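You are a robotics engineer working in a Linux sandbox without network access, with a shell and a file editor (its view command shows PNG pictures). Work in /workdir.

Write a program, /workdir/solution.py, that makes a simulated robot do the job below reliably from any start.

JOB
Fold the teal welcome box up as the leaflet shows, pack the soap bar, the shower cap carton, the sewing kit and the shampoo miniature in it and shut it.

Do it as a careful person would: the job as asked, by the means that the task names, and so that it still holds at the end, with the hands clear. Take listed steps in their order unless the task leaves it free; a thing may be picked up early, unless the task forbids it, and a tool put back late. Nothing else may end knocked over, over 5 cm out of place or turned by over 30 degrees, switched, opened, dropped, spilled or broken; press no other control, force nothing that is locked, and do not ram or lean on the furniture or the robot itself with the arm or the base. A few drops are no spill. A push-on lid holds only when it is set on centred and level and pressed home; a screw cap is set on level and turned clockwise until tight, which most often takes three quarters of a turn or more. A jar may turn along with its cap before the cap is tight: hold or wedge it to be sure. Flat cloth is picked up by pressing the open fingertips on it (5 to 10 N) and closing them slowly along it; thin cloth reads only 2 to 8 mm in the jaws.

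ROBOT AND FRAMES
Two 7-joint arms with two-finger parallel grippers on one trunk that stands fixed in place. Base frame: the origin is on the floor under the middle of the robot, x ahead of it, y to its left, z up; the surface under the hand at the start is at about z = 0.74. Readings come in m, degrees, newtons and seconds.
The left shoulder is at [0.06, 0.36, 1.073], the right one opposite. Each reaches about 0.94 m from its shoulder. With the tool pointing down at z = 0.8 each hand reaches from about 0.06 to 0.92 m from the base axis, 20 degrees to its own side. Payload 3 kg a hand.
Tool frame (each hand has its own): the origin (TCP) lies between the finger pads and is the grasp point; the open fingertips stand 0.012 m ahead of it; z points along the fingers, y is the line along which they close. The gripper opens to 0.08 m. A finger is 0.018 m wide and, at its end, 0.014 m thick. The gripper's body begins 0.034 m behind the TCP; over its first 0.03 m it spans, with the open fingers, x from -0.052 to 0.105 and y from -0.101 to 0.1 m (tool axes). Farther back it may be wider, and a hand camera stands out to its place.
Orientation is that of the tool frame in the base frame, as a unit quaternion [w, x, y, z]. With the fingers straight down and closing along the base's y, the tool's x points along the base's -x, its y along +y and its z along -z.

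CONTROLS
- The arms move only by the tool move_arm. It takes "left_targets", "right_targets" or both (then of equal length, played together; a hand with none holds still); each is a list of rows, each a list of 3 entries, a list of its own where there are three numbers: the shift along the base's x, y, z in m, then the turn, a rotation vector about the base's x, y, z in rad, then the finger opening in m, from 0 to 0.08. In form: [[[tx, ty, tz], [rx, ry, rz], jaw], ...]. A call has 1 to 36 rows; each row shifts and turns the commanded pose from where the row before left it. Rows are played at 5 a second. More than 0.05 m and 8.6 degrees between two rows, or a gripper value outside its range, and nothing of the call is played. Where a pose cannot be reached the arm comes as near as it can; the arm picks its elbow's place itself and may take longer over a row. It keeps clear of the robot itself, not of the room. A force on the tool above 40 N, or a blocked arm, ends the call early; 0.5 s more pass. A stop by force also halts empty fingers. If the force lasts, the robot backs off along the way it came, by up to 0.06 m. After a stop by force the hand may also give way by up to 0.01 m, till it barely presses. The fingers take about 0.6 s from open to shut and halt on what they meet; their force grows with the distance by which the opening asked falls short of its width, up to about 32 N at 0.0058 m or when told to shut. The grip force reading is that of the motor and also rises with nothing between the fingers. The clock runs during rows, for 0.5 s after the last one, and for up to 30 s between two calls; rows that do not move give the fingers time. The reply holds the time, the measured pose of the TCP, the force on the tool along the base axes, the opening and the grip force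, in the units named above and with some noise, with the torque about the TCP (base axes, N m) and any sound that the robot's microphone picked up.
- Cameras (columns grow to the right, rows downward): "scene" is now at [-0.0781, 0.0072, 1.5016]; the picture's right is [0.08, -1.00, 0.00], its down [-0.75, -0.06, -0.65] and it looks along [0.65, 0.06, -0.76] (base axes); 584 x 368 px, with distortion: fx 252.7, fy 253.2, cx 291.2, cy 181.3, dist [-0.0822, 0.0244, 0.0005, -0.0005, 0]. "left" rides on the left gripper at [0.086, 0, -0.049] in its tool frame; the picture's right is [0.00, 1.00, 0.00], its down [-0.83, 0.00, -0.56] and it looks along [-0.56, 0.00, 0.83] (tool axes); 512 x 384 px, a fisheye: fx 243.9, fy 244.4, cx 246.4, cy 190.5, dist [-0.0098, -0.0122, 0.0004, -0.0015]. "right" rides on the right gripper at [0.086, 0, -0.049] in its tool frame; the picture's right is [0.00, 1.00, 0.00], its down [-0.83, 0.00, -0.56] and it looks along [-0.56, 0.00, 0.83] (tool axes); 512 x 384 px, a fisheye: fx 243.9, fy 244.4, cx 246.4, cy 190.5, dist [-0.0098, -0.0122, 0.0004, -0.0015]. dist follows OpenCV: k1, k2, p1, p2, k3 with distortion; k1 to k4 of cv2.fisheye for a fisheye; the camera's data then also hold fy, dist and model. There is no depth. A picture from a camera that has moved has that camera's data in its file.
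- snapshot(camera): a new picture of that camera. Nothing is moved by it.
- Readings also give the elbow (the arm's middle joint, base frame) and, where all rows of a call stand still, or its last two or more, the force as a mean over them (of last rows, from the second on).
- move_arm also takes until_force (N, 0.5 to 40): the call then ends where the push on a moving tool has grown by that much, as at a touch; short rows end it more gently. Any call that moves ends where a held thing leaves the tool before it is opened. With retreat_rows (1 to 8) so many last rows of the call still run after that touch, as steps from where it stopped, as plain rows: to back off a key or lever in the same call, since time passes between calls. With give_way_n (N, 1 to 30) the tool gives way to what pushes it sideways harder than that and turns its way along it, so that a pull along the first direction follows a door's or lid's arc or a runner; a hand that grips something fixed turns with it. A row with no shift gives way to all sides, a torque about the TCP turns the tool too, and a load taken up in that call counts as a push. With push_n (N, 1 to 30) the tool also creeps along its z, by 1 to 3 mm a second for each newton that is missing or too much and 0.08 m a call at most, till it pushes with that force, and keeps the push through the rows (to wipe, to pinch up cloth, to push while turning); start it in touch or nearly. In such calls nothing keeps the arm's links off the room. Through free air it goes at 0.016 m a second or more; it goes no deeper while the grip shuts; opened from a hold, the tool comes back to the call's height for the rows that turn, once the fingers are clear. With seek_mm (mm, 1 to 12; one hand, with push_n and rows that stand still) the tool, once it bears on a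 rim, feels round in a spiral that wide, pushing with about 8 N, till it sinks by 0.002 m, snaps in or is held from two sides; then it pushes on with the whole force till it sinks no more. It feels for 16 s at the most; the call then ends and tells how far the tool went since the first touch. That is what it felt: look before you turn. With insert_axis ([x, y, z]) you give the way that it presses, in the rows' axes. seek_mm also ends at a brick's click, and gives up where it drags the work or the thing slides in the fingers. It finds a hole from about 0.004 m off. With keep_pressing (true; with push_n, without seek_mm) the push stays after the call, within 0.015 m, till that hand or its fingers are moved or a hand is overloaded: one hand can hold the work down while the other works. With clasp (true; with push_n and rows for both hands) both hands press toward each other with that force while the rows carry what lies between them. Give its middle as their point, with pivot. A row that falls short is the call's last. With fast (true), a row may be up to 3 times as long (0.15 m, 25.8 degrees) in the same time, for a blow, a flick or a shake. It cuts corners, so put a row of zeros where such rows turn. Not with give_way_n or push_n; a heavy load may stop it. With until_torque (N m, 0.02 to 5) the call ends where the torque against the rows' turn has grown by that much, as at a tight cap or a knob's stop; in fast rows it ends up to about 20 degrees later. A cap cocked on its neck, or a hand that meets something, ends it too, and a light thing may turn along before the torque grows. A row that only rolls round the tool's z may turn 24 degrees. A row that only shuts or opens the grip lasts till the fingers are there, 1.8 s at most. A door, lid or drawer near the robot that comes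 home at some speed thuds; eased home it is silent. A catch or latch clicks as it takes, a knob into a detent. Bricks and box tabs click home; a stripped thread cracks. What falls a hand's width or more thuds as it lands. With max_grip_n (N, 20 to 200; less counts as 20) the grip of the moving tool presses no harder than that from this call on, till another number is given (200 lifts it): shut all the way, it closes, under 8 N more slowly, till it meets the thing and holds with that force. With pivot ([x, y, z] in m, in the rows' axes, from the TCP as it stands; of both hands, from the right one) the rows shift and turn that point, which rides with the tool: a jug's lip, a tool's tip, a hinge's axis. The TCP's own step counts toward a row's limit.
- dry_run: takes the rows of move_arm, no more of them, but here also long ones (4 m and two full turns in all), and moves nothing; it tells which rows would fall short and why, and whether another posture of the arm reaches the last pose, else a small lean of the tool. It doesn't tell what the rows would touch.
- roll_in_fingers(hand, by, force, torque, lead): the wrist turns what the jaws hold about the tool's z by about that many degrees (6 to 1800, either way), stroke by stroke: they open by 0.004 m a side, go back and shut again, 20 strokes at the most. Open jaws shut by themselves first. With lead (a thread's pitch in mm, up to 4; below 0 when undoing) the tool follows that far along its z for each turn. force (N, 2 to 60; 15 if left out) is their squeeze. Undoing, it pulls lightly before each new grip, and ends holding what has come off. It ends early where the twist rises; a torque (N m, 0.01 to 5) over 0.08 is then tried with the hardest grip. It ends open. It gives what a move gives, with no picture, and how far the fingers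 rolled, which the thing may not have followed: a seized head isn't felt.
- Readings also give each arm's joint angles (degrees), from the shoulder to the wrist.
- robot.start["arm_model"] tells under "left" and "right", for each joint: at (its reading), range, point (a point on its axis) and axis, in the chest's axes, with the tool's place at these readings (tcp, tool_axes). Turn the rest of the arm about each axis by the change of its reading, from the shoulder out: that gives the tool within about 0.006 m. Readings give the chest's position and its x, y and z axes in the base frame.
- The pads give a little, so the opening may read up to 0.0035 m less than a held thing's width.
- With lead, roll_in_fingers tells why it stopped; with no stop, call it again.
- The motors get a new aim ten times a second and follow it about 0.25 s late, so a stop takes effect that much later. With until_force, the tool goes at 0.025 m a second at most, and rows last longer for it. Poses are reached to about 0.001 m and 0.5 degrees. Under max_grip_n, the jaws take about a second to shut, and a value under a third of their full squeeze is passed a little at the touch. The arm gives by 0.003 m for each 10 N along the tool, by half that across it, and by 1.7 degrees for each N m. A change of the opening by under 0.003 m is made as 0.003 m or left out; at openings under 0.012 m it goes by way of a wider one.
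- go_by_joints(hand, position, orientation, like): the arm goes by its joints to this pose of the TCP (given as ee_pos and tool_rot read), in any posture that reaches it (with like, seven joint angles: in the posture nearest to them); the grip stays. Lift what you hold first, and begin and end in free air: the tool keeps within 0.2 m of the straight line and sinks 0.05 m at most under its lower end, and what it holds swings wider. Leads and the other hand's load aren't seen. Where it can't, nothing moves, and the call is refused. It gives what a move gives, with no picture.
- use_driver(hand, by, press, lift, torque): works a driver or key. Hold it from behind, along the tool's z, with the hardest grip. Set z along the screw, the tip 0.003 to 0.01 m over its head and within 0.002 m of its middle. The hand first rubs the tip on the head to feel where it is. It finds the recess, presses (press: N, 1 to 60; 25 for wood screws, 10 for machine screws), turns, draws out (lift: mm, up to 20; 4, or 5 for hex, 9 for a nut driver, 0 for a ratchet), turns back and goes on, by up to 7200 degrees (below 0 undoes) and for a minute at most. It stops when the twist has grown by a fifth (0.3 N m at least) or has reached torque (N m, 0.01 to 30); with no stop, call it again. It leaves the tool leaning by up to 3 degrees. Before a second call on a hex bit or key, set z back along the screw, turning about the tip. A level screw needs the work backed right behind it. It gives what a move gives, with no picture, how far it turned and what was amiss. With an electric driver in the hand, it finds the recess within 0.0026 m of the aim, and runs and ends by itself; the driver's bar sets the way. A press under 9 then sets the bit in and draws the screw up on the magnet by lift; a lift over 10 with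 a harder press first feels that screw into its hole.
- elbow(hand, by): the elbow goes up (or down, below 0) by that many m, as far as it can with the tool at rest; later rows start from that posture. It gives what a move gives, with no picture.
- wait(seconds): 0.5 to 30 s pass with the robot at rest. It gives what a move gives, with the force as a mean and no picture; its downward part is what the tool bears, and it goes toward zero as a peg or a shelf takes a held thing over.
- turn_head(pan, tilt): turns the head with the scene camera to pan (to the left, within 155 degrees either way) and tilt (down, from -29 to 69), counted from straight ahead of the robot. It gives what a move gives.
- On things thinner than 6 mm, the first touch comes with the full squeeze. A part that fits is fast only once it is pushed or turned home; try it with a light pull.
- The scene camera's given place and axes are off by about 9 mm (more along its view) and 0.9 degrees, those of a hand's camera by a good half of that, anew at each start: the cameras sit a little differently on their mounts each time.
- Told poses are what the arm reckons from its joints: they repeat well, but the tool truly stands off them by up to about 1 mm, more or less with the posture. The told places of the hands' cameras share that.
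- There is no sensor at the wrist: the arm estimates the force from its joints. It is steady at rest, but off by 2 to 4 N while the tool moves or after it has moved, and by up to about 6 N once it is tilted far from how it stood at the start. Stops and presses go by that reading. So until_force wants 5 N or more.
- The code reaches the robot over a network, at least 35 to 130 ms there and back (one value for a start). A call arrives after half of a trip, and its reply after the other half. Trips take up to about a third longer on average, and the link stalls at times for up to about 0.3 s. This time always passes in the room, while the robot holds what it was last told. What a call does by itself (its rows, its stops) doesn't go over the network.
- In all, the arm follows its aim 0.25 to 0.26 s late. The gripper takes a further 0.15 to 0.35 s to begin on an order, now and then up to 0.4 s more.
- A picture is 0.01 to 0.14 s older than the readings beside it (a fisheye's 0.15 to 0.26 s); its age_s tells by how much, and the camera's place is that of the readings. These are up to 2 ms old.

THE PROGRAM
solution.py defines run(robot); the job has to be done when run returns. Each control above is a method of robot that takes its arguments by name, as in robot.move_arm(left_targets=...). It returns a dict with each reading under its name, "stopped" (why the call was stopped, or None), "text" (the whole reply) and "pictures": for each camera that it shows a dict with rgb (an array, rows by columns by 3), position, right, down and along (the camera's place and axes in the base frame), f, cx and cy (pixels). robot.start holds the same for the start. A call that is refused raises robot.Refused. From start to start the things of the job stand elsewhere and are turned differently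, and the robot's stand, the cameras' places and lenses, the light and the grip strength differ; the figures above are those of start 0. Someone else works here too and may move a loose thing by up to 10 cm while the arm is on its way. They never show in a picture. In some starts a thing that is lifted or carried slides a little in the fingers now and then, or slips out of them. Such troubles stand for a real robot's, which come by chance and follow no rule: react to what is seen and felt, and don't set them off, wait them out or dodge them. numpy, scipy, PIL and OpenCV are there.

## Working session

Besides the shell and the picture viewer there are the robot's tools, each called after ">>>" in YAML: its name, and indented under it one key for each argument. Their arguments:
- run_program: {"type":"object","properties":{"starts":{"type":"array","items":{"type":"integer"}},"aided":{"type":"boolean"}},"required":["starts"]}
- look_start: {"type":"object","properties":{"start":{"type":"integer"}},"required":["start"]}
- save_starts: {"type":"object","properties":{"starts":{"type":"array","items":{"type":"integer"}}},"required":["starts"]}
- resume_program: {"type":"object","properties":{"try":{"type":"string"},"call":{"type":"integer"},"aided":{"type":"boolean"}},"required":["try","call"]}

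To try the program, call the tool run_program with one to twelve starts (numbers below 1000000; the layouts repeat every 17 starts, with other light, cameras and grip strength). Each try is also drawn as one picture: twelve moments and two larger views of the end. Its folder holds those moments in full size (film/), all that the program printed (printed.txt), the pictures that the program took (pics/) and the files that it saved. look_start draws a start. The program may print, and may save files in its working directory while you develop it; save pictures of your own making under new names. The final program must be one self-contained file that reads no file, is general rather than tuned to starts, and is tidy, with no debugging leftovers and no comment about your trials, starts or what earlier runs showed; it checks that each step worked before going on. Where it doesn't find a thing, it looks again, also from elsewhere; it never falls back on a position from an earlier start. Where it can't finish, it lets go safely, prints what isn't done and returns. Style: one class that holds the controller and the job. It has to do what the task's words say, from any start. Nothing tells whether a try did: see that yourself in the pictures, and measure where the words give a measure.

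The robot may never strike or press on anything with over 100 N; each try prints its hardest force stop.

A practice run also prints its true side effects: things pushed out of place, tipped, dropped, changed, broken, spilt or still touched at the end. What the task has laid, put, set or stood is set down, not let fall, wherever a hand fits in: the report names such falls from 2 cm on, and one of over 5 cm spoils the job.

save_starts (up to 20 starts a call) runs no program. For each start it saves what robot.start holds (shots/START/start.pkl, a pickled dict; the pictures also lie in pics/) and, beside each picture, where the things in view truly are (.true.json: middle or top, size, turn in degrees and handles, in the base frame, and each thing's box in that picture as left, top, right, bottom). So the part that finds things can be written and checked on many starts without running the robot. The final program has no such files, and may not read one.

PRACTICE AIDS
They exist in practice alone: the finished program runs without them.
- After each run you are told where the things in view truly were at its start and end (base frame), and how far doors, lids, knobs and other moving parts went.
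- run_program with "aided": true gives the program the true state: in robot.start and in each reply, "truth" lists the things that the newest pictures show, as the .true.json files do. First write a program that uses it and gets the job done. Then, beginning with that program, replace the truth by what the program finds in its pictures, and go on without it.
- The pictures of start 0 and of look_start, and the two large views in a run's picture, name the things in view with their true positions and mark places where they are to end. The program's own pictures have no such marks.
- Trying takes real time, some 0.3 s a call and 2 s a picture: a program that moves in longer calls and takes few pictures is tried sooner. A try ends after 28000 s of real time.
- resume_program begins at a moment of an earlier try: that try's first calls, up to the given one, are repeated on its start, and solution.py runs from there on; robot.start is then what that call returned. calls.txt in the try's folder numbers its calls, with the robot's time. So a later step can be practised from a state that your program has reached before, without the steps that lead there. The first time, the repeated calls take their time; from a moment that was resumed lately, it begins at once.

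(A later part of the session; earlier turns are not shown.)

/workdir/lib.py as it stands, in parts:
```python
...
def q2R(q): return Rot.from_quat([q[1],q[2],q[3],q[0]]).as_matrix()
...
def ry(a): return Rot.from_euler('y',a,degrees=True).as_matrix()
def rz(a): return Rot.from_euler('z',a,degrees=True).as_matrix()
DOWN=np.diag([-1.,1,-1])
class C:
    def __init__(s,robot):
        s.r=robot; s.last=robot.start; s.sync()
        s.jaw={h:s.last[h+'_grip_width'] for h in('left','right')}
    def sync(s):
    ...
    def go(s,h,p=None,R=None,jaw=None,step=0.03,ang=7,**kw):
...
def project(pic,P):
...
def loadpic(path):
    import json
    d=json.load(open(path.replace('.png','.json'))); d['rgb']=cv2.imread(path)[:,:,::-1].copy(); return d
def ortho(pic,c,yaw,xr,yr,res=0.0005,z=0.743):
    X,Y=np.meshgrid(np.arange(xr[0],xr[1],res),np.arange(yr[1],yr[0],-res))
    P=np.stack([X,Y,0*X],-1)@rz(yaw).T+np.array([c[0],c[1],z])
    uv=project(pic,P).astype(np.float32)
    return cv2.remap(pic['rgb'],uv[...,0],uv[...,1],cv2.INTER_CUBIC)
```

>>> run_program:
  starts: [4]

```text
start 4: the program crashed; ended at 0 s after 1 calls; force stops 0; side effects: none; picture: runs/003_start4/film.png
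truly, at the start (base frame, m): teal welcome box middle [0.496, -0.241, 0.741], turned -175.0 degrees; soap bar middle [0.632, 0.102, 0.752], turned 163.0 degrees; teal welcome box inside top [0.496, -0.242, 0.743], turned -175.0 degrees; shower cap carton middle [0.544, 0.136, 0.752], turned 154.0 degrees; sewing kit middle [0.662, 0.181, 0.752], turned 156.0 degrees; shampoo miniature middle [0.576, 0.214, 0.752], turned 165.0 degrees; teal welcome box left side middle [0.612, -0.23, 0.741], turned to 0.0 degrees (shut 90.0, open 0.0); teal welcome box left back ear middle [0.619, -0.309, 0.741], turned to 0.0 degrees (shut 90.0, open 0.0); teal welcome box left front ear middle [0.604, -0.149, 0.741], turned to -0.0 degrees (shut 90.0, open 0.0); teal welcome box left lid wing middle [0.617, -0.387, 0.741], turned to 0.0 degrees (shut 90.0, open 0.0); teal welcome box back wall middle [0.503, -0.32, 0.741], turned to -0.0 degrees (shut 90.0, open 0.0); box leaflet middle [0.91, -0.265, 0.873], turned -88.0 degrees; teal welcome box front wall middle [0.488, -0.161, 0.741], turned to -0.0 degrees (shut 90.0, open 0.0); teal welcome box wall top middle [0.486, -0.137, 0.741], turned to 0.0 degrees (shut 90.0, open 0.0); amenity tray middle [0.604, 0.158, 0.745], turned 159.0 degrees; teal welcome box lid middle [0.51, -0.394, 0.741], turned to -0.0 degrees (shut 90.0, open 0.0)
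truly, at the end (base frame, m): teal welcome box middle [0.496, -0.241, 0.741], turned -175.0 degrees; soap bar middle [0.632, 0.102, 0.752], turned 163.0 degrees; teal welcome box inside top [0.496, -0.242, 0.743], turned -175.0 degrees; shower cap carton middle [0.544, 0.136, 0.752], turned 154.0 degrees; sewing kit middle [0.662, 0.181, 0.752], turned 156.0 degrees; shampoo miniature middle [0.576, 0.214, 0.752], turned 165.0 degrees; teal welcome box left side middle [0.612, -0.23, 0.741], turned to 0.0 degrees (shut 90.0, open 0.0); teal welcome box left back ear middle [0.619, -0.309, 0.741], turned to 0.0 degrees (shut 90.0, open 0.0); teal welcome box left front ear middle [0.604, -0.149, 0.741], turned to -0.0 degrees (shut 90.0, open 0.0); teal welcome box left lid wing middle [0.617, -0.387, 0.741], turned to 0.0 degrees (shut 90.0, open 0.0); teal welcome box back wall middle [0.503, -0.32, 0.741], turned to -0.0 degrees (shut 90.0, open 0.0); box leaflet middle [0.91, -0.265, 0.873], turned -88.0 degrees; teal welcome box front wall middle [0.488, -0.161, 0.741], turned to -0.0 degrees (shut 90.0, open 0.0); teal welcome box wall top middle [0.486, -0.137, 0.741], turned to 0.0 degrees (shut 90.0, open 0.0); amenity tray middle [0.604, 0.158, 0.745], turned 159.0 degrees; teal welcome box lid middle [0.51, -0.394, 0.741], turned to -0.0 degrees (shut 90.0, open 0.0)
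truly, parts that move: teal welcome box left side turns from 90 (shut) to 0 (open) degrees: 0 at the start, 0 to 0 on the way, 0 at the end; teal welcome box left back ear turns from 90 (shut) to 0 (open) degrees: 0 at the start, 0 to 0 on the way, 0 at the end; teal welcome box left front ear turns from 90 (shut) to 0 (open) degrees: -0 at the start, -0 to -0 on the way, -0 at the end; teal welcome box left lid wing turns from 90 (shut) to 0 (open) degrees: 0 at the start, 0 to 0 on the way, 0 at the end; teal welcome box back wall turns from 90 (shut) to 0 (open) degrees: -0 at the start, -0 to -0 on the way, -0 at the end; teal welcome box front wall turns from 90 (shut) to 0 (open) degrees: -0 at the start, -0 to -0 on the way, -0 at the end; teal welcome box wall top turns from 90 (shut) to 0 (open) degrees: 0 at the start, 0 to 0 on the way, 0 at the end; teal welcome box lid turns from 90 (shut) to 0 (open) degrees: -0 at the start, -0 to -0 on the way, -0 at the end
Traceback (most recent call last):
  File "solution.py", line 10, in run
    c.go('right',cam-R@np.array([0.086,0,-0.049]),R)
    ~~~~^^^^^^^^^^^^^^^^^^^^^^^^^^^^^^^^^^^^^^^^^^^^
  File "/workdir/lib.py", line 25, in go
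    s.last=s.r.move_arm(**{h+'_targets':rows[i:i+36]},**kw)
           ~~~~~~~~~~~~^^^^^^^^^^^^^^^^^^^^^^^^^^^^^^^^^^^^
Refused: 0.0801 is not a number from 0 to 0.08
```

```bash
cd /workdir; sed -i "s/s.jaw={h:s.last\[h+'_grip_width'\] for/s.jaw={h:min(0.08,max(0,s.last[h+'_grip_width'])) for/" lib.py
```

```text
(no output)
```

>>> run_program:
  starts: [4]
  aided: true

```text
start 4: the program ran to its end; ended at 27 s after 26 calls; force stops 0; side effects: none; picture: runs/004_start4/film.png
truly, at the start (base frame, m): teal welcome box middle [0.496, -0.241, 0.741], turned -175.0 degrees; soap bar middle [0.632, 0.102, 0.752], turned 163.0 degrees; teal welcome box inside top [0.496, -0.242, 0.743], turned -175.0 degrees; shower cap carton middle [0.544, 0.136, 0.752], turned 154.0 degrees; sewing kit middle [0.662, 0.181, 0.752], turned 156.0 degrees; shampoo miniature middle [0.576, 0.214, 0.752], turned 165.0 degrees; teal welcome box left side middle [0.612, -0.23, 0.741], turned to 0.0 degrees (shut 90.0, open 0.0); teal welcome box left back ear middle [0.619, -0.309, 0.741], turned to 0.0 degrees (shut 90.0, open 0.0); teal welcome box left front ear middle [0.604, -0.149, 0.741], turned to -0.0 degrees (shut 90.0, open 0.0); teal welcome box left lid wing middle [0.617, -0.387, 0.741], turned to 0.0 degrees (shut 90.0, open 0.0); teal welcome box back wall middle [0.503, -0.32, 0.741], turned to -0.0 degrees (shut 90.0, open 0.0); box leaflet middle [0.91, -0.265, 0.873], turned -88.0 degrees; teal welcome box front wall middle [0.488, -0.161, 0.741], turned to -0.0 degrees (shut 90.0, open 0.0); teal welcome box wall top middle [0.486, -0.137, 0.741], turned to 0.0 degrees (shut 90.0, open 0.0); amenity tray middle [0.604, 0.158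, 0.745], turned 159.0 degrees; teal welcome box lid middle [0.51, -0.394, 0.741], turned to -0.0 degrees (shut 90.0, open 0.0)
truly, at the end (base frame, m): teal welcome box middle [0.496, -0.241, 0.741], turned -175.0 degrees; soap bar middle [0.632, 0.102, 0.752], turned 163.0 degrees; teal welcome box inside top [0.496, -0.242, 0.743], turned -175.0 degrees; shower cap carton middle [0.544, 0.136, 0.752], turned 154.0 degrees; sewing kit middle [0.662, 0.181, 0.752], turned 156.0 degrees; shampoo miniature middle [0.576, 0.214, 0.752], turned 165.0 degrees; teal welcome box inner wall middle [0.484, -0.114, 0.741], turned to 0.0 degrees (shut 90.0, open 0.0); teal welcome box wall top middle [0.486, -0.137, 0.741], turned to 0.0 degrees (shut 90.0, open 0.0); teal welcome box front wall middle [0.488, -0.161, 0.741], turned to -0.0 degrees (shut 90.0, open 0.0); amenity tray middle [0.604, 0.158, 0.745], turned 159.0 degrees; teal welcome box left front ear middle [0.604, -0.149, 0.741], turned to -0.0 degrees (shut 90.0, open 0.0); teal welcome box right front ear middle [0.371, -0.171, 0.741], turned to -0.0 degrees (shut 90.0, open 0.0); teal welcome box left side middle [0.612, -0.23, 0.741], turned to 0.0 degrees (shut 90.0, open 0.0); teal welcome box right side middle [0.379, -0.252, 0.741], turned to -0.0 degrees (shut 90.0, open 0.0); teal welcome box back wall middle [0.503, -0.32, 0.741], turned to -0.0 degrees (shut 90.0, open 0.0); teal welcome box left back ear middle [0.619, -0.309, 0.741], turned to 0.0 degrees (shut 90.0, open 0.0)
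truly, parts that move: teal welcome box left side turns from 90 (shut) to 0 (open) degrees: 0 at the start, 0 to 0 on the way, 0 at the end; teal welcome box left back ear turns from 90 (shut) to 0 (open) degrees: 0 at the start, 0 to 0 on the way, 0 at the end; teal welcome box left front ear turns from 90 (shut) to 0 (open) degrees: -0 at the start, -0 to -0 on the way, -0 at the end; teal welcome box left lid wing turns from 90 (shut) to 0 (open) degrees: 0 at the start, 0 to 0 on the way, 0 at the end; teal welcome box back wall turns from 90 (shut) to 0 (open) degrees: -0 at the start, -0 to -0 on the way, -0 at the end; teal welcome box front wall turns from 90 (shut) to 0 (open) degrees: -0 at the start, -0 to -0 on the way, -0 at the end; teal welcome box wall top turns from 90 (shut) to 0 (open) degrees: 0 at the start, 0 to 0 on the way, 0 at the end; teal welcome box lid turns from 90 (shut) to 0 (open) degrees: -0 at the start, -0 to -0 on the way, -0 at the end
time_s: 21.5
left_ee_pos: [0.5004, 0.0623, 0.9487]
left_tool_rot: [0.001, 0.002, 1.0, -0.004]
left_ft_force: [-2.1, 4.9, -3.2]
left_ft_torque: [-0.18, -0.11, -0.23]
left_grip_width: 0.0297
left_grasp_force: 0.1
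left_joint angles: [19.1, 6.9, 14.9, 129.9, -2.0, 43.1, 35.3]
left_elbow: [0.164, 0.3019, 1.3771]
right_ee_pos: [0.5005, -0.0396, 0.9792]
right_tool_rot: [0.302, -0.639, 0.641, 0.3]
right_ft_force: [1.6, -8.0, 3.6]
right_ft_torque: [0.33, -0.01, 0.12]
right_grip_width: 0.0801
right_grasp_force: 0.1
right_joint angles: [29.0, 3.1, -1.3, 135.8, 77.9, 44.2, -123.7]
right_elbow: [0.1479, -0.3131, 1.384]
right joints allow a turn about the tool's z of: [240.0, -80.0]
chest position: [-0.0, 0.0001, 1.0729]
chest axes: [[1.0, 0.0, 0.0001], [0.0, 1.0, -0.0001], [-0.0001, 0.0001, 1.0]]
head pan, tilt: [-1.2, 50.9]
time_s: 25.9
left_ee_pos: [0.5008, 0.0104, 0.9494]
left_tool_rot: [0.001, 0.707, 0.707, -0.001]
left_ft_force: [-0.9, 0.0, -0.2]
left_ft_torque: [0.01, 0.1, -0.21]
left_grip_width: 0.0297
left_grasp_force: 0.1
left_joint angles: [16.8, 12.2, 22.1, 123.1, -6.2, 45.7, -47.3]
left_elbow: [0.186, 0.2901, 1.3659]
right_ee_pos: [0.4995, -0.0365, 0.9781]
right_tool_rot: [0.299, -0.64, 0.642, 0.297]
right_ft_force: [-1.1, -2.9, 1.1]
right_ft_torque: [0.11, 0.05, -0.05]
right_grip_width: 0.0801
right_grasp_force: 0.1
right_joint angles: [29.2, 3.2, -1.0, 135.7, 77.5, 43.5, -123.1]
right_elbow: [0.1479, -0.3121, 1.3839]
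left joints allow a turn about the tool's z of: [190.0, -170.0]
chest position: [-0.0, 0.0002, 1.0729]
chest axes: [[1.0, 0.0, 0.0001], [0.0, 1.0, -0.0002], [-0.0001, 0.0002, 1.0]]
head pan, tilt: [-1.2, 50.9]
```

```bash
cd /workdir; ls runs/004_start4/pics/*.png | xargs -n1 basename | tr '\n' ' '; python3 - <<'E'
from lib import *
import glob
fs=sorted(glob.glob('runs/004_start4/pics/*_right.png'))[1:]
c=(0.496,-0.241)
xr=(-0.15,0.15); yr=(-0.16,0.25); res=0.0004
X,Y=np.meshgrid(np.arange(xr[0],xr[1],res),np.arange(yr[1],yr[0],-res))
ims=[ortho(loadpic(f),c,-175,xr,yr,res,0.7428) for f in fs[:7]]
o=ims[0].copy()
for i,(sx,y0,y1) in enumerate([(1,-1,-0.02),(-1,-1,-0.02),(1,-0.02,0.12),(-1,-0.02,0.12),(1,0.12,1),(-1,0.12,1)]):
    m=(X*sx>0)&(Y>y0)&(Y<=y1); o[m]=ims[i+1][m]
def grid(o):
    o=o[:,:,::-1].copy()
    for x in range(-140,150,20):
        u=int((x/1000-xr[0])/res); cv2.line(o,(u,0),(u,8),(0,0,0)); cv2.putText(o,str(x),(u-12,20),0,0.35,(0,0,0))
    for y in range(-140,250,20):
        v=int((yr[1]-y/1000)/res); cv2.line(o,(0,v),(8,v),(0,0,0)); cv2.putText(o,str(y),(8,v+3),0,0.35,(0,0,0))
    return o
cv2.imwrite('/tmp/a.png',np.hstack([grid(ims[0]),grid(o)]))
g=sorted(glob.glob('runs/004_start4/pics/*.png'))[-6:]
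g=[cv2.resize(cv2.imread(f),(512,384)) for f in g]
cv2.imwrite('/tmp/b.png',np.vstack([np.hstack(g[:3]),np.hstack(g[3:])]))
E
```

```text
000_left.png 000_right.png 000_scene.png 002_right.png 004_right.png 007_right.png 009_right.png 011_right.png 014_right.png 016_right.png 021_right.png 024_right.png 026_right.png 028_right.png 029_left.png 030_scene.png 
```

View /tmp/a.png

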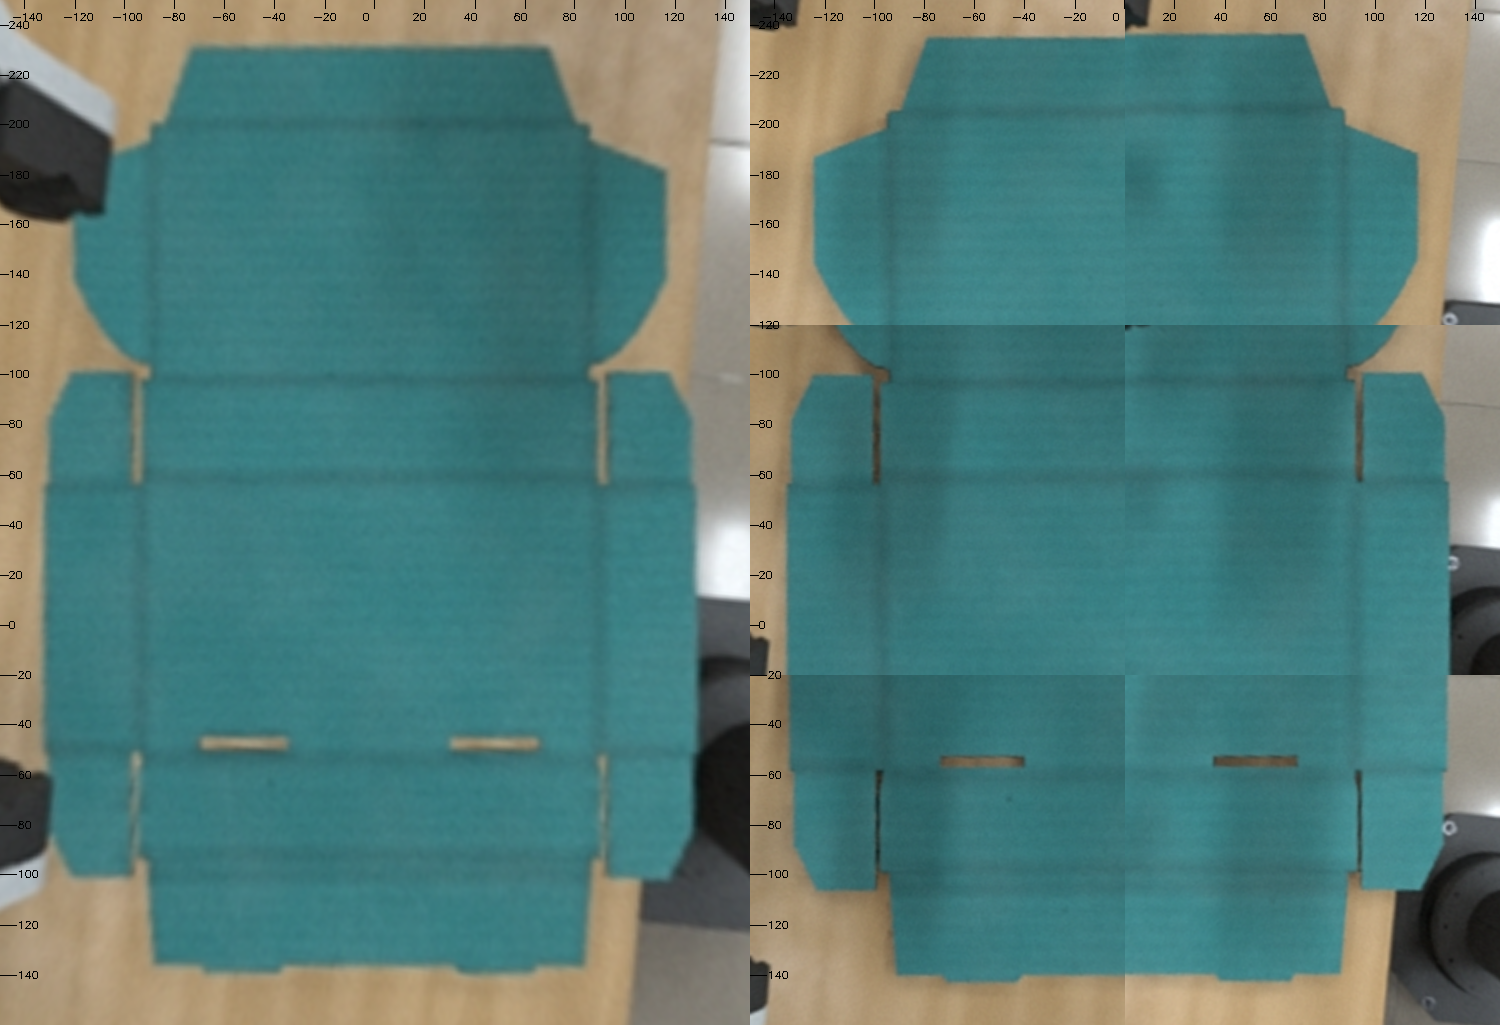

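View /tmp/b.png

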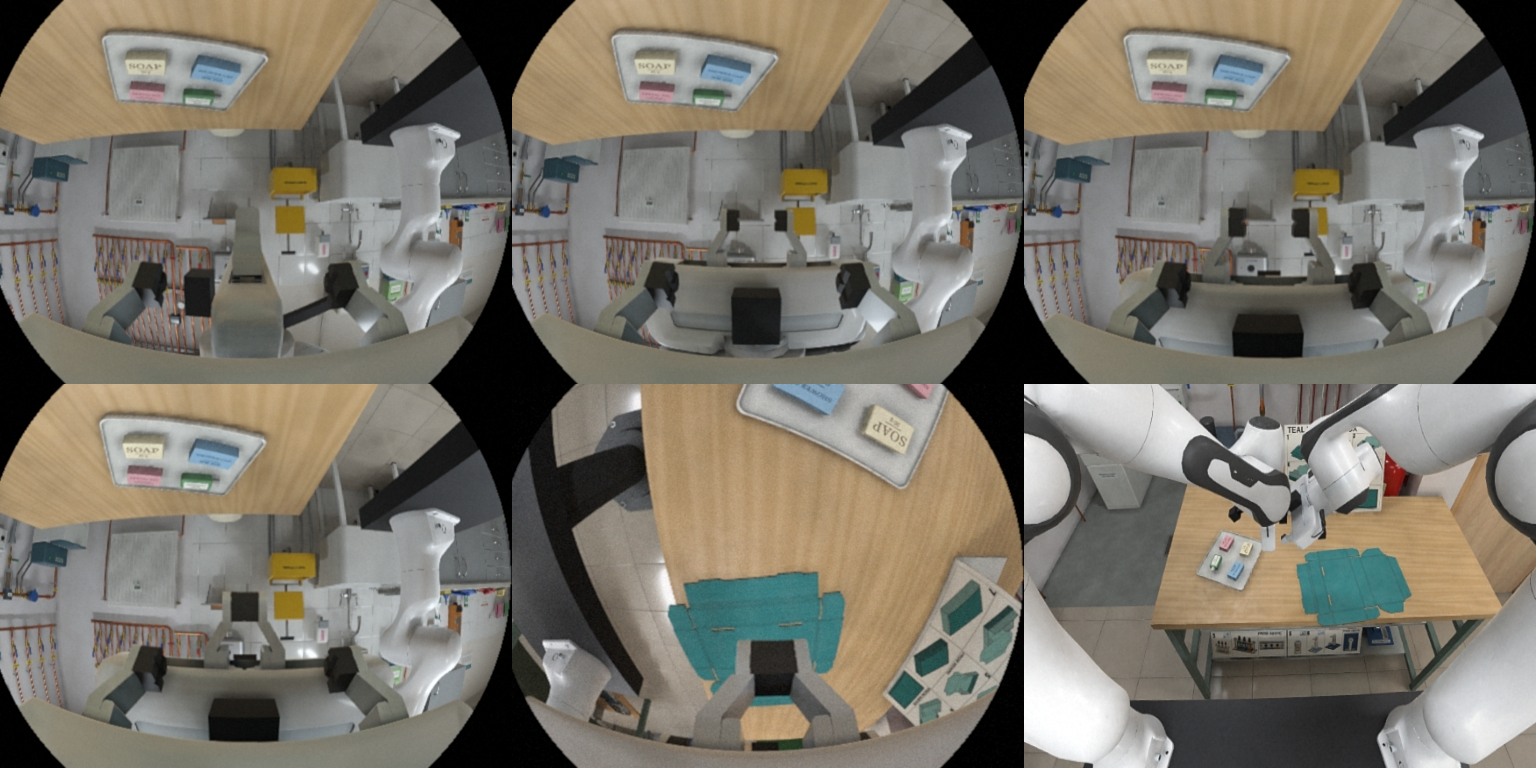

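```bash
cd /workdir; cat > cal0.py <<'E'
from lib import *
import glob
from scipy.optimize import least_squares
from scipy.ndimage import map_coordinates
fs=sorted(glob.glob('runs/004_start4/pics/*_right.png'))[1:8]
pics=[loadpic(f) for f in fs]
def teal(rgb):
    f=rgb.astype(np.float32)+5
    return ((f[...,1]+f[...,2])/2-f[...,0])/f.sum(2)
def adj(p,x):
    M=np.array([p['right'],p['down'],p['along']]).T
    U,_,V=np.linalg.svd(M); M=U@V
    q=dict(p); q['position']=np.array(p['position'])+M@x[:3]
    M=M@Rot.from_rotvec(x[3:6]).as_matrix(); q['right'],q['down'],q['along']=M.T
    return q
c=np.array([0.496,-0.241,0.742])
X,Y=np.meshgrid(np.arange(-0.15,0.1,0.002),np.arange(-0.16,0.25,0.002))
P=np.stack([X,Y,0*X],-1).reshape(-1,3)@rz(-175).T+c
x=np.zeros(6)
for sig in (4,2,1):
    T=[cv2.GaussianBlur(np.clip((teal(p['rgb'])+0.1)/0.3,0,1),(0,0),sig) for p in pics]
    V=[]
    for p in pics:
        uv=project(adj(p,x),P); V.append((uv[:,1]>10)&(uv[:,1]<245)&(np.hypot(uv[:,0]-246,uv[:,1]-190)<200))
    V=np.array(V)
    def res(x):
        S=np.array([map_coordinates(t,project(adj(p,x),P)[:,::-1].T,order=1) for t,p in zip(T,pics)])
        m=(S*V).sum(0)/np.maximum(V.sum(0),1)
        return np.r_[((S-m)*V).ravel(),x[:3]/0.005,x[3:]/0.01]
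    r=least_squares(res,x,diff_step=None,x_scale=0.003,loss='soft_l1',f_scale=0.2); x=r.x; print(x[:3]*1000,np.degrees(x[3:]),r.cost)
xr=(-0.15,0.15); yr=(-0.16,0.25); res=0.00025
X,Y=np.meshgrid(np.arange(xr[0],xr[1],res),np.arange(yr[1],yr[0],-res))
ims=[ortho(adj(p,x),c,-175,xr,yr,res,0.743) for p in pics]
o=ims[0].copy()
for i,(sx,y0,y1) in enumerate([(1,-1,-0.02),(-1,-1,-0.02),(1,-0.02,0.12),(-1,-0.02,0.12),(1,0.12,1),(-1,0.12,1)]):
    m=(X*sx>0)&(Y>y0)&(Y<=y1); o[m]=ims[i+1][m]
cv2.imwrite('/tmp/ortho.png',o[:,:,::-1])
m=(teal(o)>0.06).astype(np.uint8)
cs,_=cv2.findContours(m,cv2.RETR_LIST,cv2.CHAIN_APPROX_NONE)
for k in cs:
    if cv2.contourArea(k)>800:
        a=cv2.approxPolyDP(k,2.5,True)[:,0]
        print([(round(float(xr[0]+u*res)*1000,1),round(float(yr[1]-v*res)*1000,1)) for u,v in a])
g=o[...,1].astype(float)
from scipy.signal import find_peaks
from scipy.ndimage import gaussian_filter1d as gf
for nm,prof,co in (('x@0',g[(abs(Y[:,0]-0.02)<0.025)].mean(0),X[0]),('x@lid',g[(abs(Y[:,0]-0.16)<0.015)].mean(0),X[0]),('y@0',g[:,abs(X[0]-0.015)<0.012].mean(1),Y[:,0]),('y@ear',g[:,abs(X[0]+0.115)<0.008].mean(1),Y[:,0])):
    d=gf(prof,25)-gf(prof,3); i,_=find_peaks(d,height=3); print(nm,np.round(co[i]*1000,1))
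E
python3 cal0.py
```

```text
[ -5.9102   0.6735 -16.0834] [-0.1646 -0.1524 -0.2645] 13.629832626306527
[-14.4638  -0.9101 -15.7183] [-0.135   0.0419 -0.2944] 14.448586263523188
[-14.4625  -1.9609 -15.7134] [-0.1172  0.0508 -0.2942] 14.77880288776558
[(72.5, -37.8), (71.8, -40.0), (67.0, -40.8), (38.8, -40.5), (36.3, -38.8), (37.0, -36.3), (67.8, -35.5), (71.0, -35.8)]
[(-70.8, -39.5), (-70.5, -37.0), (-67.0, -35.5), (-36.0, -35.8), (-34.0, -38.3), (-35.2, -40.3), (-69.5, -40.8)]
[(-78.0, 250.0), (-86.8, 224.8), (-88.0, 223.2), (-92.8, 221.8), (-93.8, 215.5), (-124.8, 202.8), (-125.5, 201.2), (-124.8, 155.8), (-118.8, 144.0), (-112.0, 133.7), (-104.5, 125.8), (-99.5, 122.5), (-93.8, 121.2), (-92.8, 117.2), (-96.8, 113.7), (-96.5, 80.0), (-96.8, 74.2), (-98.2, 71.3), (-99.5, 72.0), (-100.5, 118.0), (-104.0, 118.8), (-125.8, 117.8), (-135.2, 98.8), (-135.2, 72.0), (-137.0, 69.8), (-137.2, 67.0), (-137.0, -14.0), (-136.2, -39.8), (-134.2, -44.0), (-134.2, -75.0), (-125.5, -92.0), (-123.0, -94.5), (-99.7, -94.0), (-98.7, -92.8), (-98.7, -86.2), (-97.8, -84.0), (-96.2, -86.0), (-92.5, -87.5), (-88.8, -130.5), (-87.8, -131.3), (-70.2, -131.3), (-66.2, -134.0), (-59.0, -134.2), (-38.7, -134.0), (-33.0, -130.8), (36.3, -131.0), (41.3, -133.8), (69.2, -133.5), (72.8, -130.5), (90.5, -130.3), (91.8, -128.0), (94.8, -87.2), (100.0, -85.5), (101.0, -92.2), (102.3, -93.5), (114.2, -93.5), (117.5, -95.0), (127.0, -94.8), (129.2, -92.2), (133.8, -82.7), (137.5, -72.5), (136.5, -68.3), (137.5, -61.8), (136.2, -59.5), (136.0, -43.5), (138.0, -39.5), (137.8, -20.0), (141.0, -19.7), (140.8, 8.0), (141.8, 15.5), (140.2, 26.2), (140.5, 31.8), (139.2, 34.8), (140.0, 36.5), (139.2, 39.8), (140.5, 43.5), (139.0, 46.7), (138.5, 71.8), (136.8, 74.7), (136.5, 100.8), (126.2, 119.2), (101.5, 119.2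), (101.0, 75.2), (99.5, 73.5), (97.8, 77.7), (97.2, 115.5), (93.8, 117.8), (93.8, 120.0), (93.0, 120.2), (94.0, 123.0), (100.3, 124.8), (105.8, 128.8), (111.2, 134.7), (117.8, 144.5), (124.5, 157.8), (124.5, 203.8), (121.2, 206.0), (94.0, 216.5), (92.8, 218.2), (92.2, 223.2), (87.5, 224.5), (86.3, 225.8), (77.3, 250.0)]
x@0 [-148.5 -135.7  -96.    98.   141.5]
x@lid [-123.7  -91.7   93.3  119.   123.5  137.8]
y@0 [ 223.7  116.7   74.7  -24.   -44.3  -84.8  -93.5 -130. ]
y@ear [204.2 199.7 117.7  69.2 -21.8 -41.3 -93.8]
```

```bash
cd /workdir; cat >> lib.py <<'E'
def show(r,h,tag=''):
    print(tag,f"t={r['time_s']:.1f}",h[0],'p',np.array(r[h+'_ee_pos']),'F',r[h+'_ft_force'],'w',r[h+'_grip_width'],r[h+'_grasp_force'],r['stopped'] or '', [l for l in r['text'].split('\n') if 'sound' in l or 'hear' in l] or '')
def truth(robot,cam='scene',tag=''):
    r=robot.snapshot(camera=cam); T={t['name'].replace('teal welcome box','').strip():t for t in r['truth']}
    b=T.get('')
    print(tag,'TRUTH',(b['centre'],b['yaw'],b['tilt']) if b else None,{''.join(w[0] for w in n.split())+('' if n not in('lid',) else 'id'):t['now'] for n,t in T.items() if 'now' in t})
    return T
E
cat > solution.py <<'E'
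import sys,os,time
sys.path.insert(0,'/workdir')
from lib import *
def run(robot):
    c=C(robot); h='right'
    show(c.go(h,[0.496,-0.281,0.775],DOWN,jaw=0.08),h)
    show(c.go(h,[0.496,-0.281,0.745],step=0.002,until_force=6),h,'touch')
    print(c.last['text'])
    show(robot.wait(seconds=1),h,'wait')
    for i in range(3):
        show(c.go(h,c.p[h]+[0,0,-0.001]),h,'down')
    show(c.go(h),h,'zero'); show(c.go(h),h,'zero')
    truth(robot)
    show(c.go(h,c.p[h]+[0.03,0,0],step=0.005),h,'drag')
    truth(robot)
    show(c.go(h,R=rz(45)@DOWN,ang=4),h,'turn')
    truth(robot)
    show(c.go(h,R=rz(85)@DOWN,ang=4),h,'turn')
    show(c.go(h,c.p[h]+[0.05,0.1,0],step=0.01),h,'drag')
    show(c.go(h,c.p[h]+[0,0,0.1]),h,'up'); print(c.p[h])
    truth(robot)
E
```

```text
(no output)
```

>>> run_program:
  starts: [4]
  aided: true

```text
start 4: the program ran to its end; ended at 23 s after 17 calls; force stops 1, the hardest at 40 N; side effects: none; picture: runs/005_start4/film.png
truly, at the start (base frame, m): teal welcome box middle [0.496, -0.241, 0.741], turned -175.0 degrees; soap bar middle [0.632, 0.102, 0.752], turned 163.0 degrees; teal welcome box inside top [0.496, -0.242, 0.743], turned -175.0 degrees; shower cap carton middle [0.544, 0.136, 0.752], turned 154.0 degrees; sewing kit middle [0.662, 0.181, 0.752], turned 156.0 degrees; shampoo miniature middle [0.576, 0.214, 0.752], turned 165.0 degrees; teal welcome box left side middle [0.612, -0.23, 0.741], turned to 0.0 degrees (shut 90.0, open 0.0); teal welcome box left back ear middle [0.619, -0.309, 0.741], turned to 0.0 degrees (shut 90.0, open 0.0); teal welcome box left front ear middle [0.604, -0.149, 0.741], turned to -0.0 degrees (shut 90.0, open 0.0); teal welcome box left lid wing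 middle [0.617, -0.387, 0.741], turned to 0.0 degrees (shut 90.0, open 0.0); teal welcome box back wall middle [0.503, -0.32, 0.741], turned to -0.0 degrees (shut 90.0, open 0.0); box leaflet middle [0.91, -0.265, 0.873], turned -88.0 degrees; teal welcome box front wall middle [0.488, -0.161, 0.741], turned to -0.0 degrees (shut 90.0, open 0.0); teal welcome box wall top middle [0.486, -0.137, 0.741], turned to 0.0 degrees (shut 90.0, open 0.0); amenity tray middle [0.604, 0.158, 0.745], turned 159.0 degrees; teal welcome box lid middle [0.51, -0.394, 0.741], turned to -0.0 degrees (shut 90.0, open 0.0)
truly, at the end (base frame, m): teal welcome box middle [0.512, -0.239, 0.742], turned -174.0 degrees; soap bar middle [0.632, 0.102, 0.752], turned 163.0 degrees; teal welcome box inside top [0.512, -0.241, 0.743], turned -174.0 degrees; shower cap carton middle [0.544, 0.136, 0.752], turned 154.0 degrees; sewing kit middle [0.662, 0.181, 0.752], turned 156.0 degrees; shampoo miniature middle [0.576, 0.214, 0.752], turned 165.0 degrees; teal welcome box left front ear middle [0.62, -0.147, 0.742], turned to 0.0 degrees (shut 90.0, open 0.0); teal welcome box front wall middle [0.504, -0.16, 0.742], turned to 0.0 degrees (shut 90.0, open 0.0); teal welcome box left side middle [0.629, -0.228, 0.742], turned to -0.0 degrees (shut 90.0, open 0.0); teal welcome box wall top middle [0.502, -0.136, 0.742], turned to -0.0 degrees (shut 90.0, open 0.0); teal welcome box inner wall middle [0.499, -0.113, 0.742], turned to -0.0 degrees (shut 90.0, open 0.0); teal welcome box left back ear middle [0.636, -0.306, 0.742], turned to 0.0 degrees (shut 90.0, open 0.0); teal welcome box back wall middle [0.52, -0.319, 0.742], turned to -0.0 degrees (shut 90.0, open 0.0); teal welcome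 box right front ear middle [0.388, -0.17, 0.742], turned to 0.0 degrees (shut 90.0, open 0.0); teal welcome box right side middle [0.395, -0.251, 0.742], turned to 0.0 degrees (shut 90.0, open 0.0); teal welcome box left lid wing middle [0.634, -0.385, 0.742], turned to 0.0 degrees (shut 90.0, open 0.0)
truly, parts that move: teal welcome box left side turns from 90 (shut) to 0 (open) degrees: 0 at the start, 0 to 0 on the way, -0 at the end; teal welcome box left back ear turns from 90 (shut) to 0 (open) degrees: 0 at the start, 0 to 0 on the way, 0 at the end; teal welcome box left front ear turns from 90 (shut) to 0 (open) degrees: -0 at the start, -0 to -0 on the way, 0 at the end; teal welcome box left lid wing turns from 90 (shut) to 0 (open) degrees: 0 at the start, 0 to 0 on the way, 0 at the end; teal welcome box back wall turns from 90 (shut) to 0 (open) degrees: -0 at the start, -0 to -0 on the way, -0 at the end; teal welcome box front wall turns from 90 (shut) to 0 (open) degrees: -0 at the start, -0 to -0 on the way, 0 at the end; teal welcome box wall top turns from 90 (shut) to 0 (open) degrees: 0 at the start, 0 to 0 on the way, -0 at the end; teal welcome box lid turns from 90 (shut) to 0 (open) degrees: -0 at the start, -0 to -0 on the way, 0 at the end
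.1899, 0.3358, 1.372]
right_ee_pos: [0.496, -0.2807, 0.7554]
right_tool_rot: [0.0, 0.0, 1.0, 0.0]
right_ft_force: [0.1, 0.5, 1.4]
right_ft_torque: [-0.1, 0.01, 0.11]
right_grip_width: 0.0801
right_grasp_force: 0.1
right_joint angles: [7.5, 24.6, 1.9, 145.3, -4.4, 10.1, 13.6]
right_elbow: [0.265, -0.33, 1.326]
right joints allow a turn about the tool's z of: [160.0, -270.0]
chest position: [0.0001, -0.0, 1.0729]
chest axes: [[1.0, 0.0, 0.0], [0.0, 1.0, 0.0], [0.0, 0.0, 1.0]]
head pan, tilt: [-1.2, 50.9]
stopped in row 13 (right hand): the force on the tool changed by as much as was asked; the commanded pose now lies on the row's line, as far along as the tool got
wait t=7.3 r p [ 0.4961 -0.2807  0.7554] F [0.1, 0.5, 1.1] w 0.0801 0.1  
down t=8.1 r p [ 0.4961 -0.2807  0.7553] F [-0.5, 0.3, 3.7] w 0.0801 0.1  
down t=8.8 r p [ 0.4961 -0.2807  0.7553] F [-1.4, 0.2, 6.5] w 0.0801 0.1  
down t=9.6 r p [ 0.4961 -0.2807  0.7553] F [-2.3, -0.1, 9.1] w 0.0801 0.0  
zero t=10.4 r p [ 0.4961 -0.2807  0.7553] F [-2.1, 0.1, 9.0] w 0.0801 0.1  
zero t=11.1 r p [ 0.4961 -0.2807  0.7553] F [-2.1, 0.0, 9.0] w 0.0801 0.2  
 TRUTH ([0.495, -0.241, 0.741], -175.0, 0) {'bw': -0.0, 'lid': 0.0, 'fw': 0.0, 'rbe': 0.0, 'rs': 0.0, 'lbe': 0.0, 'ls': 0.0, 'wt': -0.0, 'rlw': 0.0, 'llw': 0.0}
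stopped stopped in row 7 (right hand): the force on the tool passed its limit at 40 N (the readings are from after the stop); the commanded pose is now the measured one
drag t=13.2 r p [ 0.5205 -0.2811  0.7553] F [1.0, -3.1, 1.7] w 0.0801 0.1 stopped in row 7 (right hand): the force on the tool passed its limit at 40 N (the readings are from after the stop); the commanded pose is now the measured one 
 TRUTH ([0.512, -0.241, 0.742], -175.0, 0) {'bw': -0.0, 'lid': 0.0, 'lbe': 0.0, 'ls': 0.0, 'fw': 0.0, 'rbe': 0.0, 'rs': 0.0, 'wt': -0.0, 'llw': 0.0, 'rlw': 0.0}
turn t=16.3 r p [ 0.5205 -0.2802  0.7558] F [3.1, 0.2, 0.5] w 0.0801 0.1  
 TRUTH ([0.511, -0.241, 0.742], -174.0, 0) {'bw': -0.0, 'lid': 0.0, 'lbe': 0.0, 'ls': 0.0, 'fw': 0.0, 'rbe': 0.0, 'rs': 0.0, 'wt': -0.0, 'llw': 0.0, 'rlw': 0.0}
turn t=18.9 r p [ 0.5207 -0.2807  0.7557] F [0.8, -1.6, 0.5] w 0.0801 0.2  
drag t=21.9 r p [ 0.5712 -0.1809  0.7558] F [1.0, -1.7, 0.3] w 0.0801 0.0  
up t=23.3 r p [ 0.5704 -0.1818  0.8547] F [2.0, -1.5, 1.0] w 0.0801 0.0  
[ 0.5705 -0.1811  0.8553]
 TRUTH ([0.512, -0.239, 0.742], -174.0, 0) {'lfe': 0.0, 'fw': 0.0, 'ls': -0.0, 'wt': -0.0, 'iw': -0.0, 'lbe': 0.0, 'bw': -0.0, 'rfe': 0.0, 'rs': 0.0, 'llw': 0.0}
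```

```bash
cd /workdir; cat > solution.py <<'E'
import sys,os,time
sys.path.insert(0,'/workdir')
from lib import *
def run(robot):
    c=C(robot); h='right'
    c.p[h][2]=0.7525
    for d,n in (([0,0.002,0],5),([0,0.01,0],2),([0.002,0,0],5),([0.01,0,0],2),([-0.002,0,0],5)):
        for i in range(n):
            show(c.go(h,c.p[h]+d,step=0.002),h,str(d))
        truth(robot)
E
cat runs/005_start4/calls.txt | head -9
```

```text
1 2.6 s move_arm
2 5.7 s move_arm
3 7.3 s wait
4 8.1 s move_arm
5 8.8 s move_arm
6 9.6 s move_arm
7 10.4 s move_arm
8 11.1 s move_arm
9 11.2 s snapshot
```

>>> resume_program:
  try: "005_start4"
  call: 8
  aided: true

```text
start 4: the program ran to its end; ended at 33 s after 24 calls; force stops 0; side effects: welcome box is still touched; welcome box back is still touched; picture: runs/006_start4/film.png
truly, at the start (base frame, m): teal welcome box middle [0.496, -0.241, 0.741], turned -175.0 degrees; soap bar middle [0.632, 0.102, 0.752], turned 163.0 degrees; teal welcome box inside top [0.496, -0.242, 0.743], turned -175.0 degrees; shower cap carton middle [0.544, 0.136, 0.752], turned 154.0 degrees; sewing kit middle [0.662, 0.181, 0.752], turned 156.0 degrees; shampoo miniature middle [0.576, 0.214, 0.752], turned 165.0 degrees; teal welcome box left side middle [0.612, -0.23, 0.741], turned to 0.0 degrees (shut 90.0, open 0.0); teal welcome box left back ear middle [0.619, -0.309, 0.741], turned to 0.0 degrees (shut 90.0, open 0.0); teal welcome box left front ear middle [0.604, -0.149, 0.741], turned to -0.0 degrees (shut 90.0, open 0.0); teal welcome box left lid wing middle [0.617, -0.387, 0.741], turned to 0.0 degrees (shut 90.0, open 0.0); teal welcome box back wall middle [0.503, -0.32, 0.741], turned to -0.0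 degrees (shut 90.0, open 0.0); box leaflet middle [0.91, -0.265, 0.873], turned -88.0 degrees; teal welcome box front wall middle [0.488, -0.161, 0.741], turned to -0.0 degrees (shut 90.0, open 0.0); teal welcome box wall top middle [0.486, -0.137, 0.741], turned to 0.0 degrees (shut 90.0, open 0.0); amenity tray middle [0.604, 0.158, 0.745], turned 159.0 degrees; teal welcome box lid middle [0.51, -0.394, 0.741], turned to -0.0 degrees (shut 90.0, open 0.0)
truly, at the end (base frame, m): teal welcome box middle [0.515, -0.222, 0.741], turned -175.0 degrees; soap bar middle [0.632, 0.102, 0.752], turned 163.0 degrees; teal welcome box inside top [0.515, -0.223, 0.743], turned -175.0 degrees; shower cap carton middle [0.544, 0.136, 0.752], turned 154.0 degrees; sewing kit middle [0.662, 0.181, 0.752], turned 156.0 degrees; shampoo miniature middle [0.576, 0.214, 0.752], turned 165.0 degrees; teal welcome box back wall middle [0.522, -0.301, 0.741], turned to -0.0 degrees (shut 90.0, open 0.0); teal welcome box front wall middle [0.508, -0.142, 0.742], turned to 0.0 degrees (shut 90.0, open 0.0); teal welcome box left side middle [0.632, -0.211, 0.742], turned to 0.0 degrees (shut 90.0, open 0.0); teal welcome box right side middle [0.398, -0.232, 0.742], turned to 0.0 degrees (shut 90.0, open 0.0); teal welcome box lid middle [0.529, -0.375, 0.742], turned to 0.0 degrees (shut 90.0, open 0.0); teal welcome box left back ear middle [0.638, -0.29, 0.742], turned to 0.0 degrees (shut 90.0, open 0.0); teal welcome box right back ear middle [0.406, -0.311, 0.742], turned to 0.0 degrees (shut 90.0, open 0.0); teal welcome box wall top middle [0.506, -0.118, 0.742], turned to -0.0 degrees (shut 90.0, open 0.0); teal welcome box inner wall middle [0.504, -0.095, 0.742], turned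 to -0.0 degrees (shut 90.0, open 0.0); teal welcome box left front ear middle [0.624, -0.13, 0.742], turned to 0.0 degrees (shut 90.0, open 0.0)
truly, parts that move: teal welcome box left side turns from 90 (shut) to 0 (open) degrees: 0 at the start, 0 to 0 on the way, 0 at the end; teal welcome box left back ear turns from 90 (shut) to 0 (open) degrees: 0 at the start, 0 to 0 on the way, 0 at the end; teal welcome box left front ear turns from 90 (shut) to 0 (open) degrees: -0 at the start, -0 to -0 on the way, 0 at the end; teal welcome box left lid wing turns from 90 (shut) to 0 (open) degrees: 0 at the start, 0 to 0 on the way, 0 at the end; teal welcome box back wall turns from 90 (shut) to 0 (open) degrees: -0 at the start, -0 to -0 on the way, -0 at the end; teal welcome box front wall turns from 90 (shut) to 0 (open) degrees: -0 at the start, -0 to -0 on the way, 0 at the end; teal welcome box wall top turns from 90 (shut) to 0 (open) degrees: 0 at the start, 0 to 0 on the way, -0 at the end; teal welcome box lid turns from 90 (shut) to 0 (open) degrees: -0 at the start, -0 to 0.1 on the way, 0 at the end
[0, 0.002, 0] t=12.1 r p [ 0.4967 -0.2795  0.7552] F [-0.8, -3.1, 8.7] w 0.0798 0.1  
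[0, 0.002, 0] t=13.1 r p [ 0.497  -0.2784  0.7553] F [0.9, -4.2, 8.2] w 0.0798 0.1  
[0, 0.002, 0] t=14.0 r p [ 0.4968 -0.2762  0.7553] F [0.3, -4.2, 8.2] w 0.0801 0.0  
[0, 0.002, 0] t=15.0 r p [ 0.4969 -0.2739  0.7553] F [0.9, -4.6, 7.8] w 0.0801 0.1  
[0, 0.002, 0] t=16.0 r p [ 0.497  -0.2716  0.7554] F [0.4, -4.0, 7.9] w 0.0801 0.0  
 TRUTH ([0.496, -0.234, 0.741], -175.0, 0) {'bw': -0.0, 'fw': 0.0, 'lid': 0.0, 'rs': 0.0, 'rbe': 0.0, 'ls': 0.0, 'lbe': 0.0, 'wt': -0.0, 'rlw': 0.0, 'llw': 0.0}
[0, 0.01, 0] t=17.8 r p [ 0.4973 -0.2621  0.7552] F [1.5, -5.8, 8.9] w 0.0801 0.1  
[0, 0.01, 0] t=19.6 r p [ 0.4968 -0.2513  0.7553] F [0.2, -5.8, 7.5] w 0.0801 0.0  
 TRUTH ([0.497, -0.222, 0.741], -175.0, 0) {'bw': -0.0, 'fw': 0.0, 'rs': 0.0, 'ls': 0.0, 'rbe': 0.0, 'lid': 0.0, 'lbe': 0.0, 'wt': -0.0, 'iw': -0.0, 'rfe': 0.0}
[0.002, 0, 0] t=20.7 r p [ 0.4975 -0.2503  0.7552] F [-2.6, -4.3, 8.4] w 0.0801 0.0  
[0.002, 0, 0] t=21.6 r p [ 0.4997 -0.2497  0.7552] F [-2.2, -3.0, 8.2] w 0.0798 0.0  
[0.002, 0, 0] t=22.6 r p [ 0.5016 -0.2499  0.7553] F [-4.0, -2.4, 8.0] w 0.0798 0.1  
[0.002, 0, 0] t=23.6 r p [ 0.5041 -0.25    0.7552] F [-2.4, -0.7, 7.3] w 0.0801 0.1  
[0.002, 0, 0] t=24.6 r p [ 0.5062 -0.2497  0.7553] F [-3.3, 0.5, 7.7] w 0.0798 0.0  
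 TRUTH ([0.505, -0.221, 0.741], -175.0, 0) {'bw': -0.0, 'fw': 0.0, 'rs': 0.0, 'ls': 0.0, 'lid': 0.0, 'rbe': 0.0, 'lbe': 0.0, 'wt': -0.0, 'iw': -0.0, 'rfe': 0.0}
[0.01, 0, 0] t=26.4 r p [ 0.5162 -0.2506  0.7554] F [-2.8, -1.6, 10.9] w 0.0798 0.0  
[0.01, 0, 0] t=28.2 r p [ 0.5264 -0.2501  0.7552] F [-3.9, 0.5, 11.6] w 0.0798 0.1  
 TRUTH ([0.522, -0.222, 0.741], -175.0, 0) {'bw': -0.0, 'fw': 0.0, 'ls': 0.0, 'rs': 0.0, 'lbe': 0.0, 'lid': 0.0, 'rbe': 0.0, 'wt': -0.0, 'iw': -0.0, 'lfe': 0.0}
[-0.002, 0, 0] t=29.2 r p [ 0.5264 -0.2501  0.7552] F [2.2, -1.1, 8.6] w 0.0798 0.2  
[-0.002, 0, 0] t=30.2 r p [ 0.5247 -0.2506  0.7554] F [2.2, 0.4, 8.6] w 0.0801 0.0  
[-0.002, 0, 0] t=31.2 r p [ 0.5229 -0.2505  0.7554] F [3.8, -0.9, 8.4] w 0.0801 0.1  
[-0.002, 0, 0] t=32.1 r p [ 0.5207 -0.2503  0.7552] F [3.9, -1.9, 8.5] w 0.0801 0.1  
[-0.002, 0, 0] t=33.1 r p [ 0.519  -0.2498  0.7554] F [4.2, -1.8, 8.5] w 0.0801 0.0  
 TRUTH ([0.515, -0.222, 0.741], -175.0, 0) {'bw': -0.0, 'fw': 0.0, 'ls': 0.0, 'rs': 0.0, 'lid': 0.0, 'lbe': 0.0, 'rbe': 0.0, 'wt': -0.0, 'iw': -0.0, 'lfe': 0.0}
```

```bash
cd /workdir; cat > solution.py <<'E'
import sys,os,time
sys.path.insert(0,'/workdir')
from lib import *
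def run(robot):
    c=C(robot); h='left'
    P=np.array([0.47,-0.01,0.775])
    c.go(h,[0.47,0,0.9],DOWN,jaw=0.0)
    for ax,a in (('y',0),('y',5),('y',10),('y',20),('y',35),('y',-10),('y',-20),('x',5),('x',10),('x',18)):
        R=(ry if ax=='y' else rx)(a)@DOWN
        c.go(h,P,R); c.go(h,P-[0,0,0.015])
        c.go(h,P-[0,0,0.03],step=0.001,until_force=5)
        r=c.go(h,c.p[h]-[0,0,0.003])
        Rm=q2R(r[h+'_tool_rot']); n=Rm.T@[0,0,-1]
        f0=np.array(r[h+'_ft_force'])
        z=r[h+'_ee_pos'][2]
        r=c.go(h,c.p[h]+[0,0.012,0],step=0.001); f1=np.array(r[h+'_ft_force'])
        r=c.go(h,c.p[h]-[0,0.012,0],step=0.001); f2=np.array(r[h+'_ft_force'])
        print(ax,a,'n',n,'support',round(z-0.74,4),f0,f1,f2,r['stopped'])
        c.go(h,P)
    # side lift
    c.go(h,[0.6,0.0,0.95],DOWN)
    B=rz(-175); o=np.array([0.496,-0.241,0.74])
    W=lambda x,y,z: o+B@np.array([x,y,z])
    c.go('right',W(0.085,0,0.05),ry(-15)@rz(5)@DOWN,jaw=0.06)
    c.go('right',W(0.085,0,0.02))
    c.go('right',W(0.085,0,0.0),step=0.001,until_force=5)
    show(c.go('right',c.p['right']-[0,0,0.003]),'right')
    R=rz(5)@ry(12)@rz(-180)@DOWN
    c.go(h,[0.66,-0.1,0.9],rz(-90)@DOWN)
    show(c.go(h,W(-0.152,0,0.03),R),h); print(c.p[h])
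    print(c.last['text'])
    truth(robot)
E
```

```text
(no output)
```

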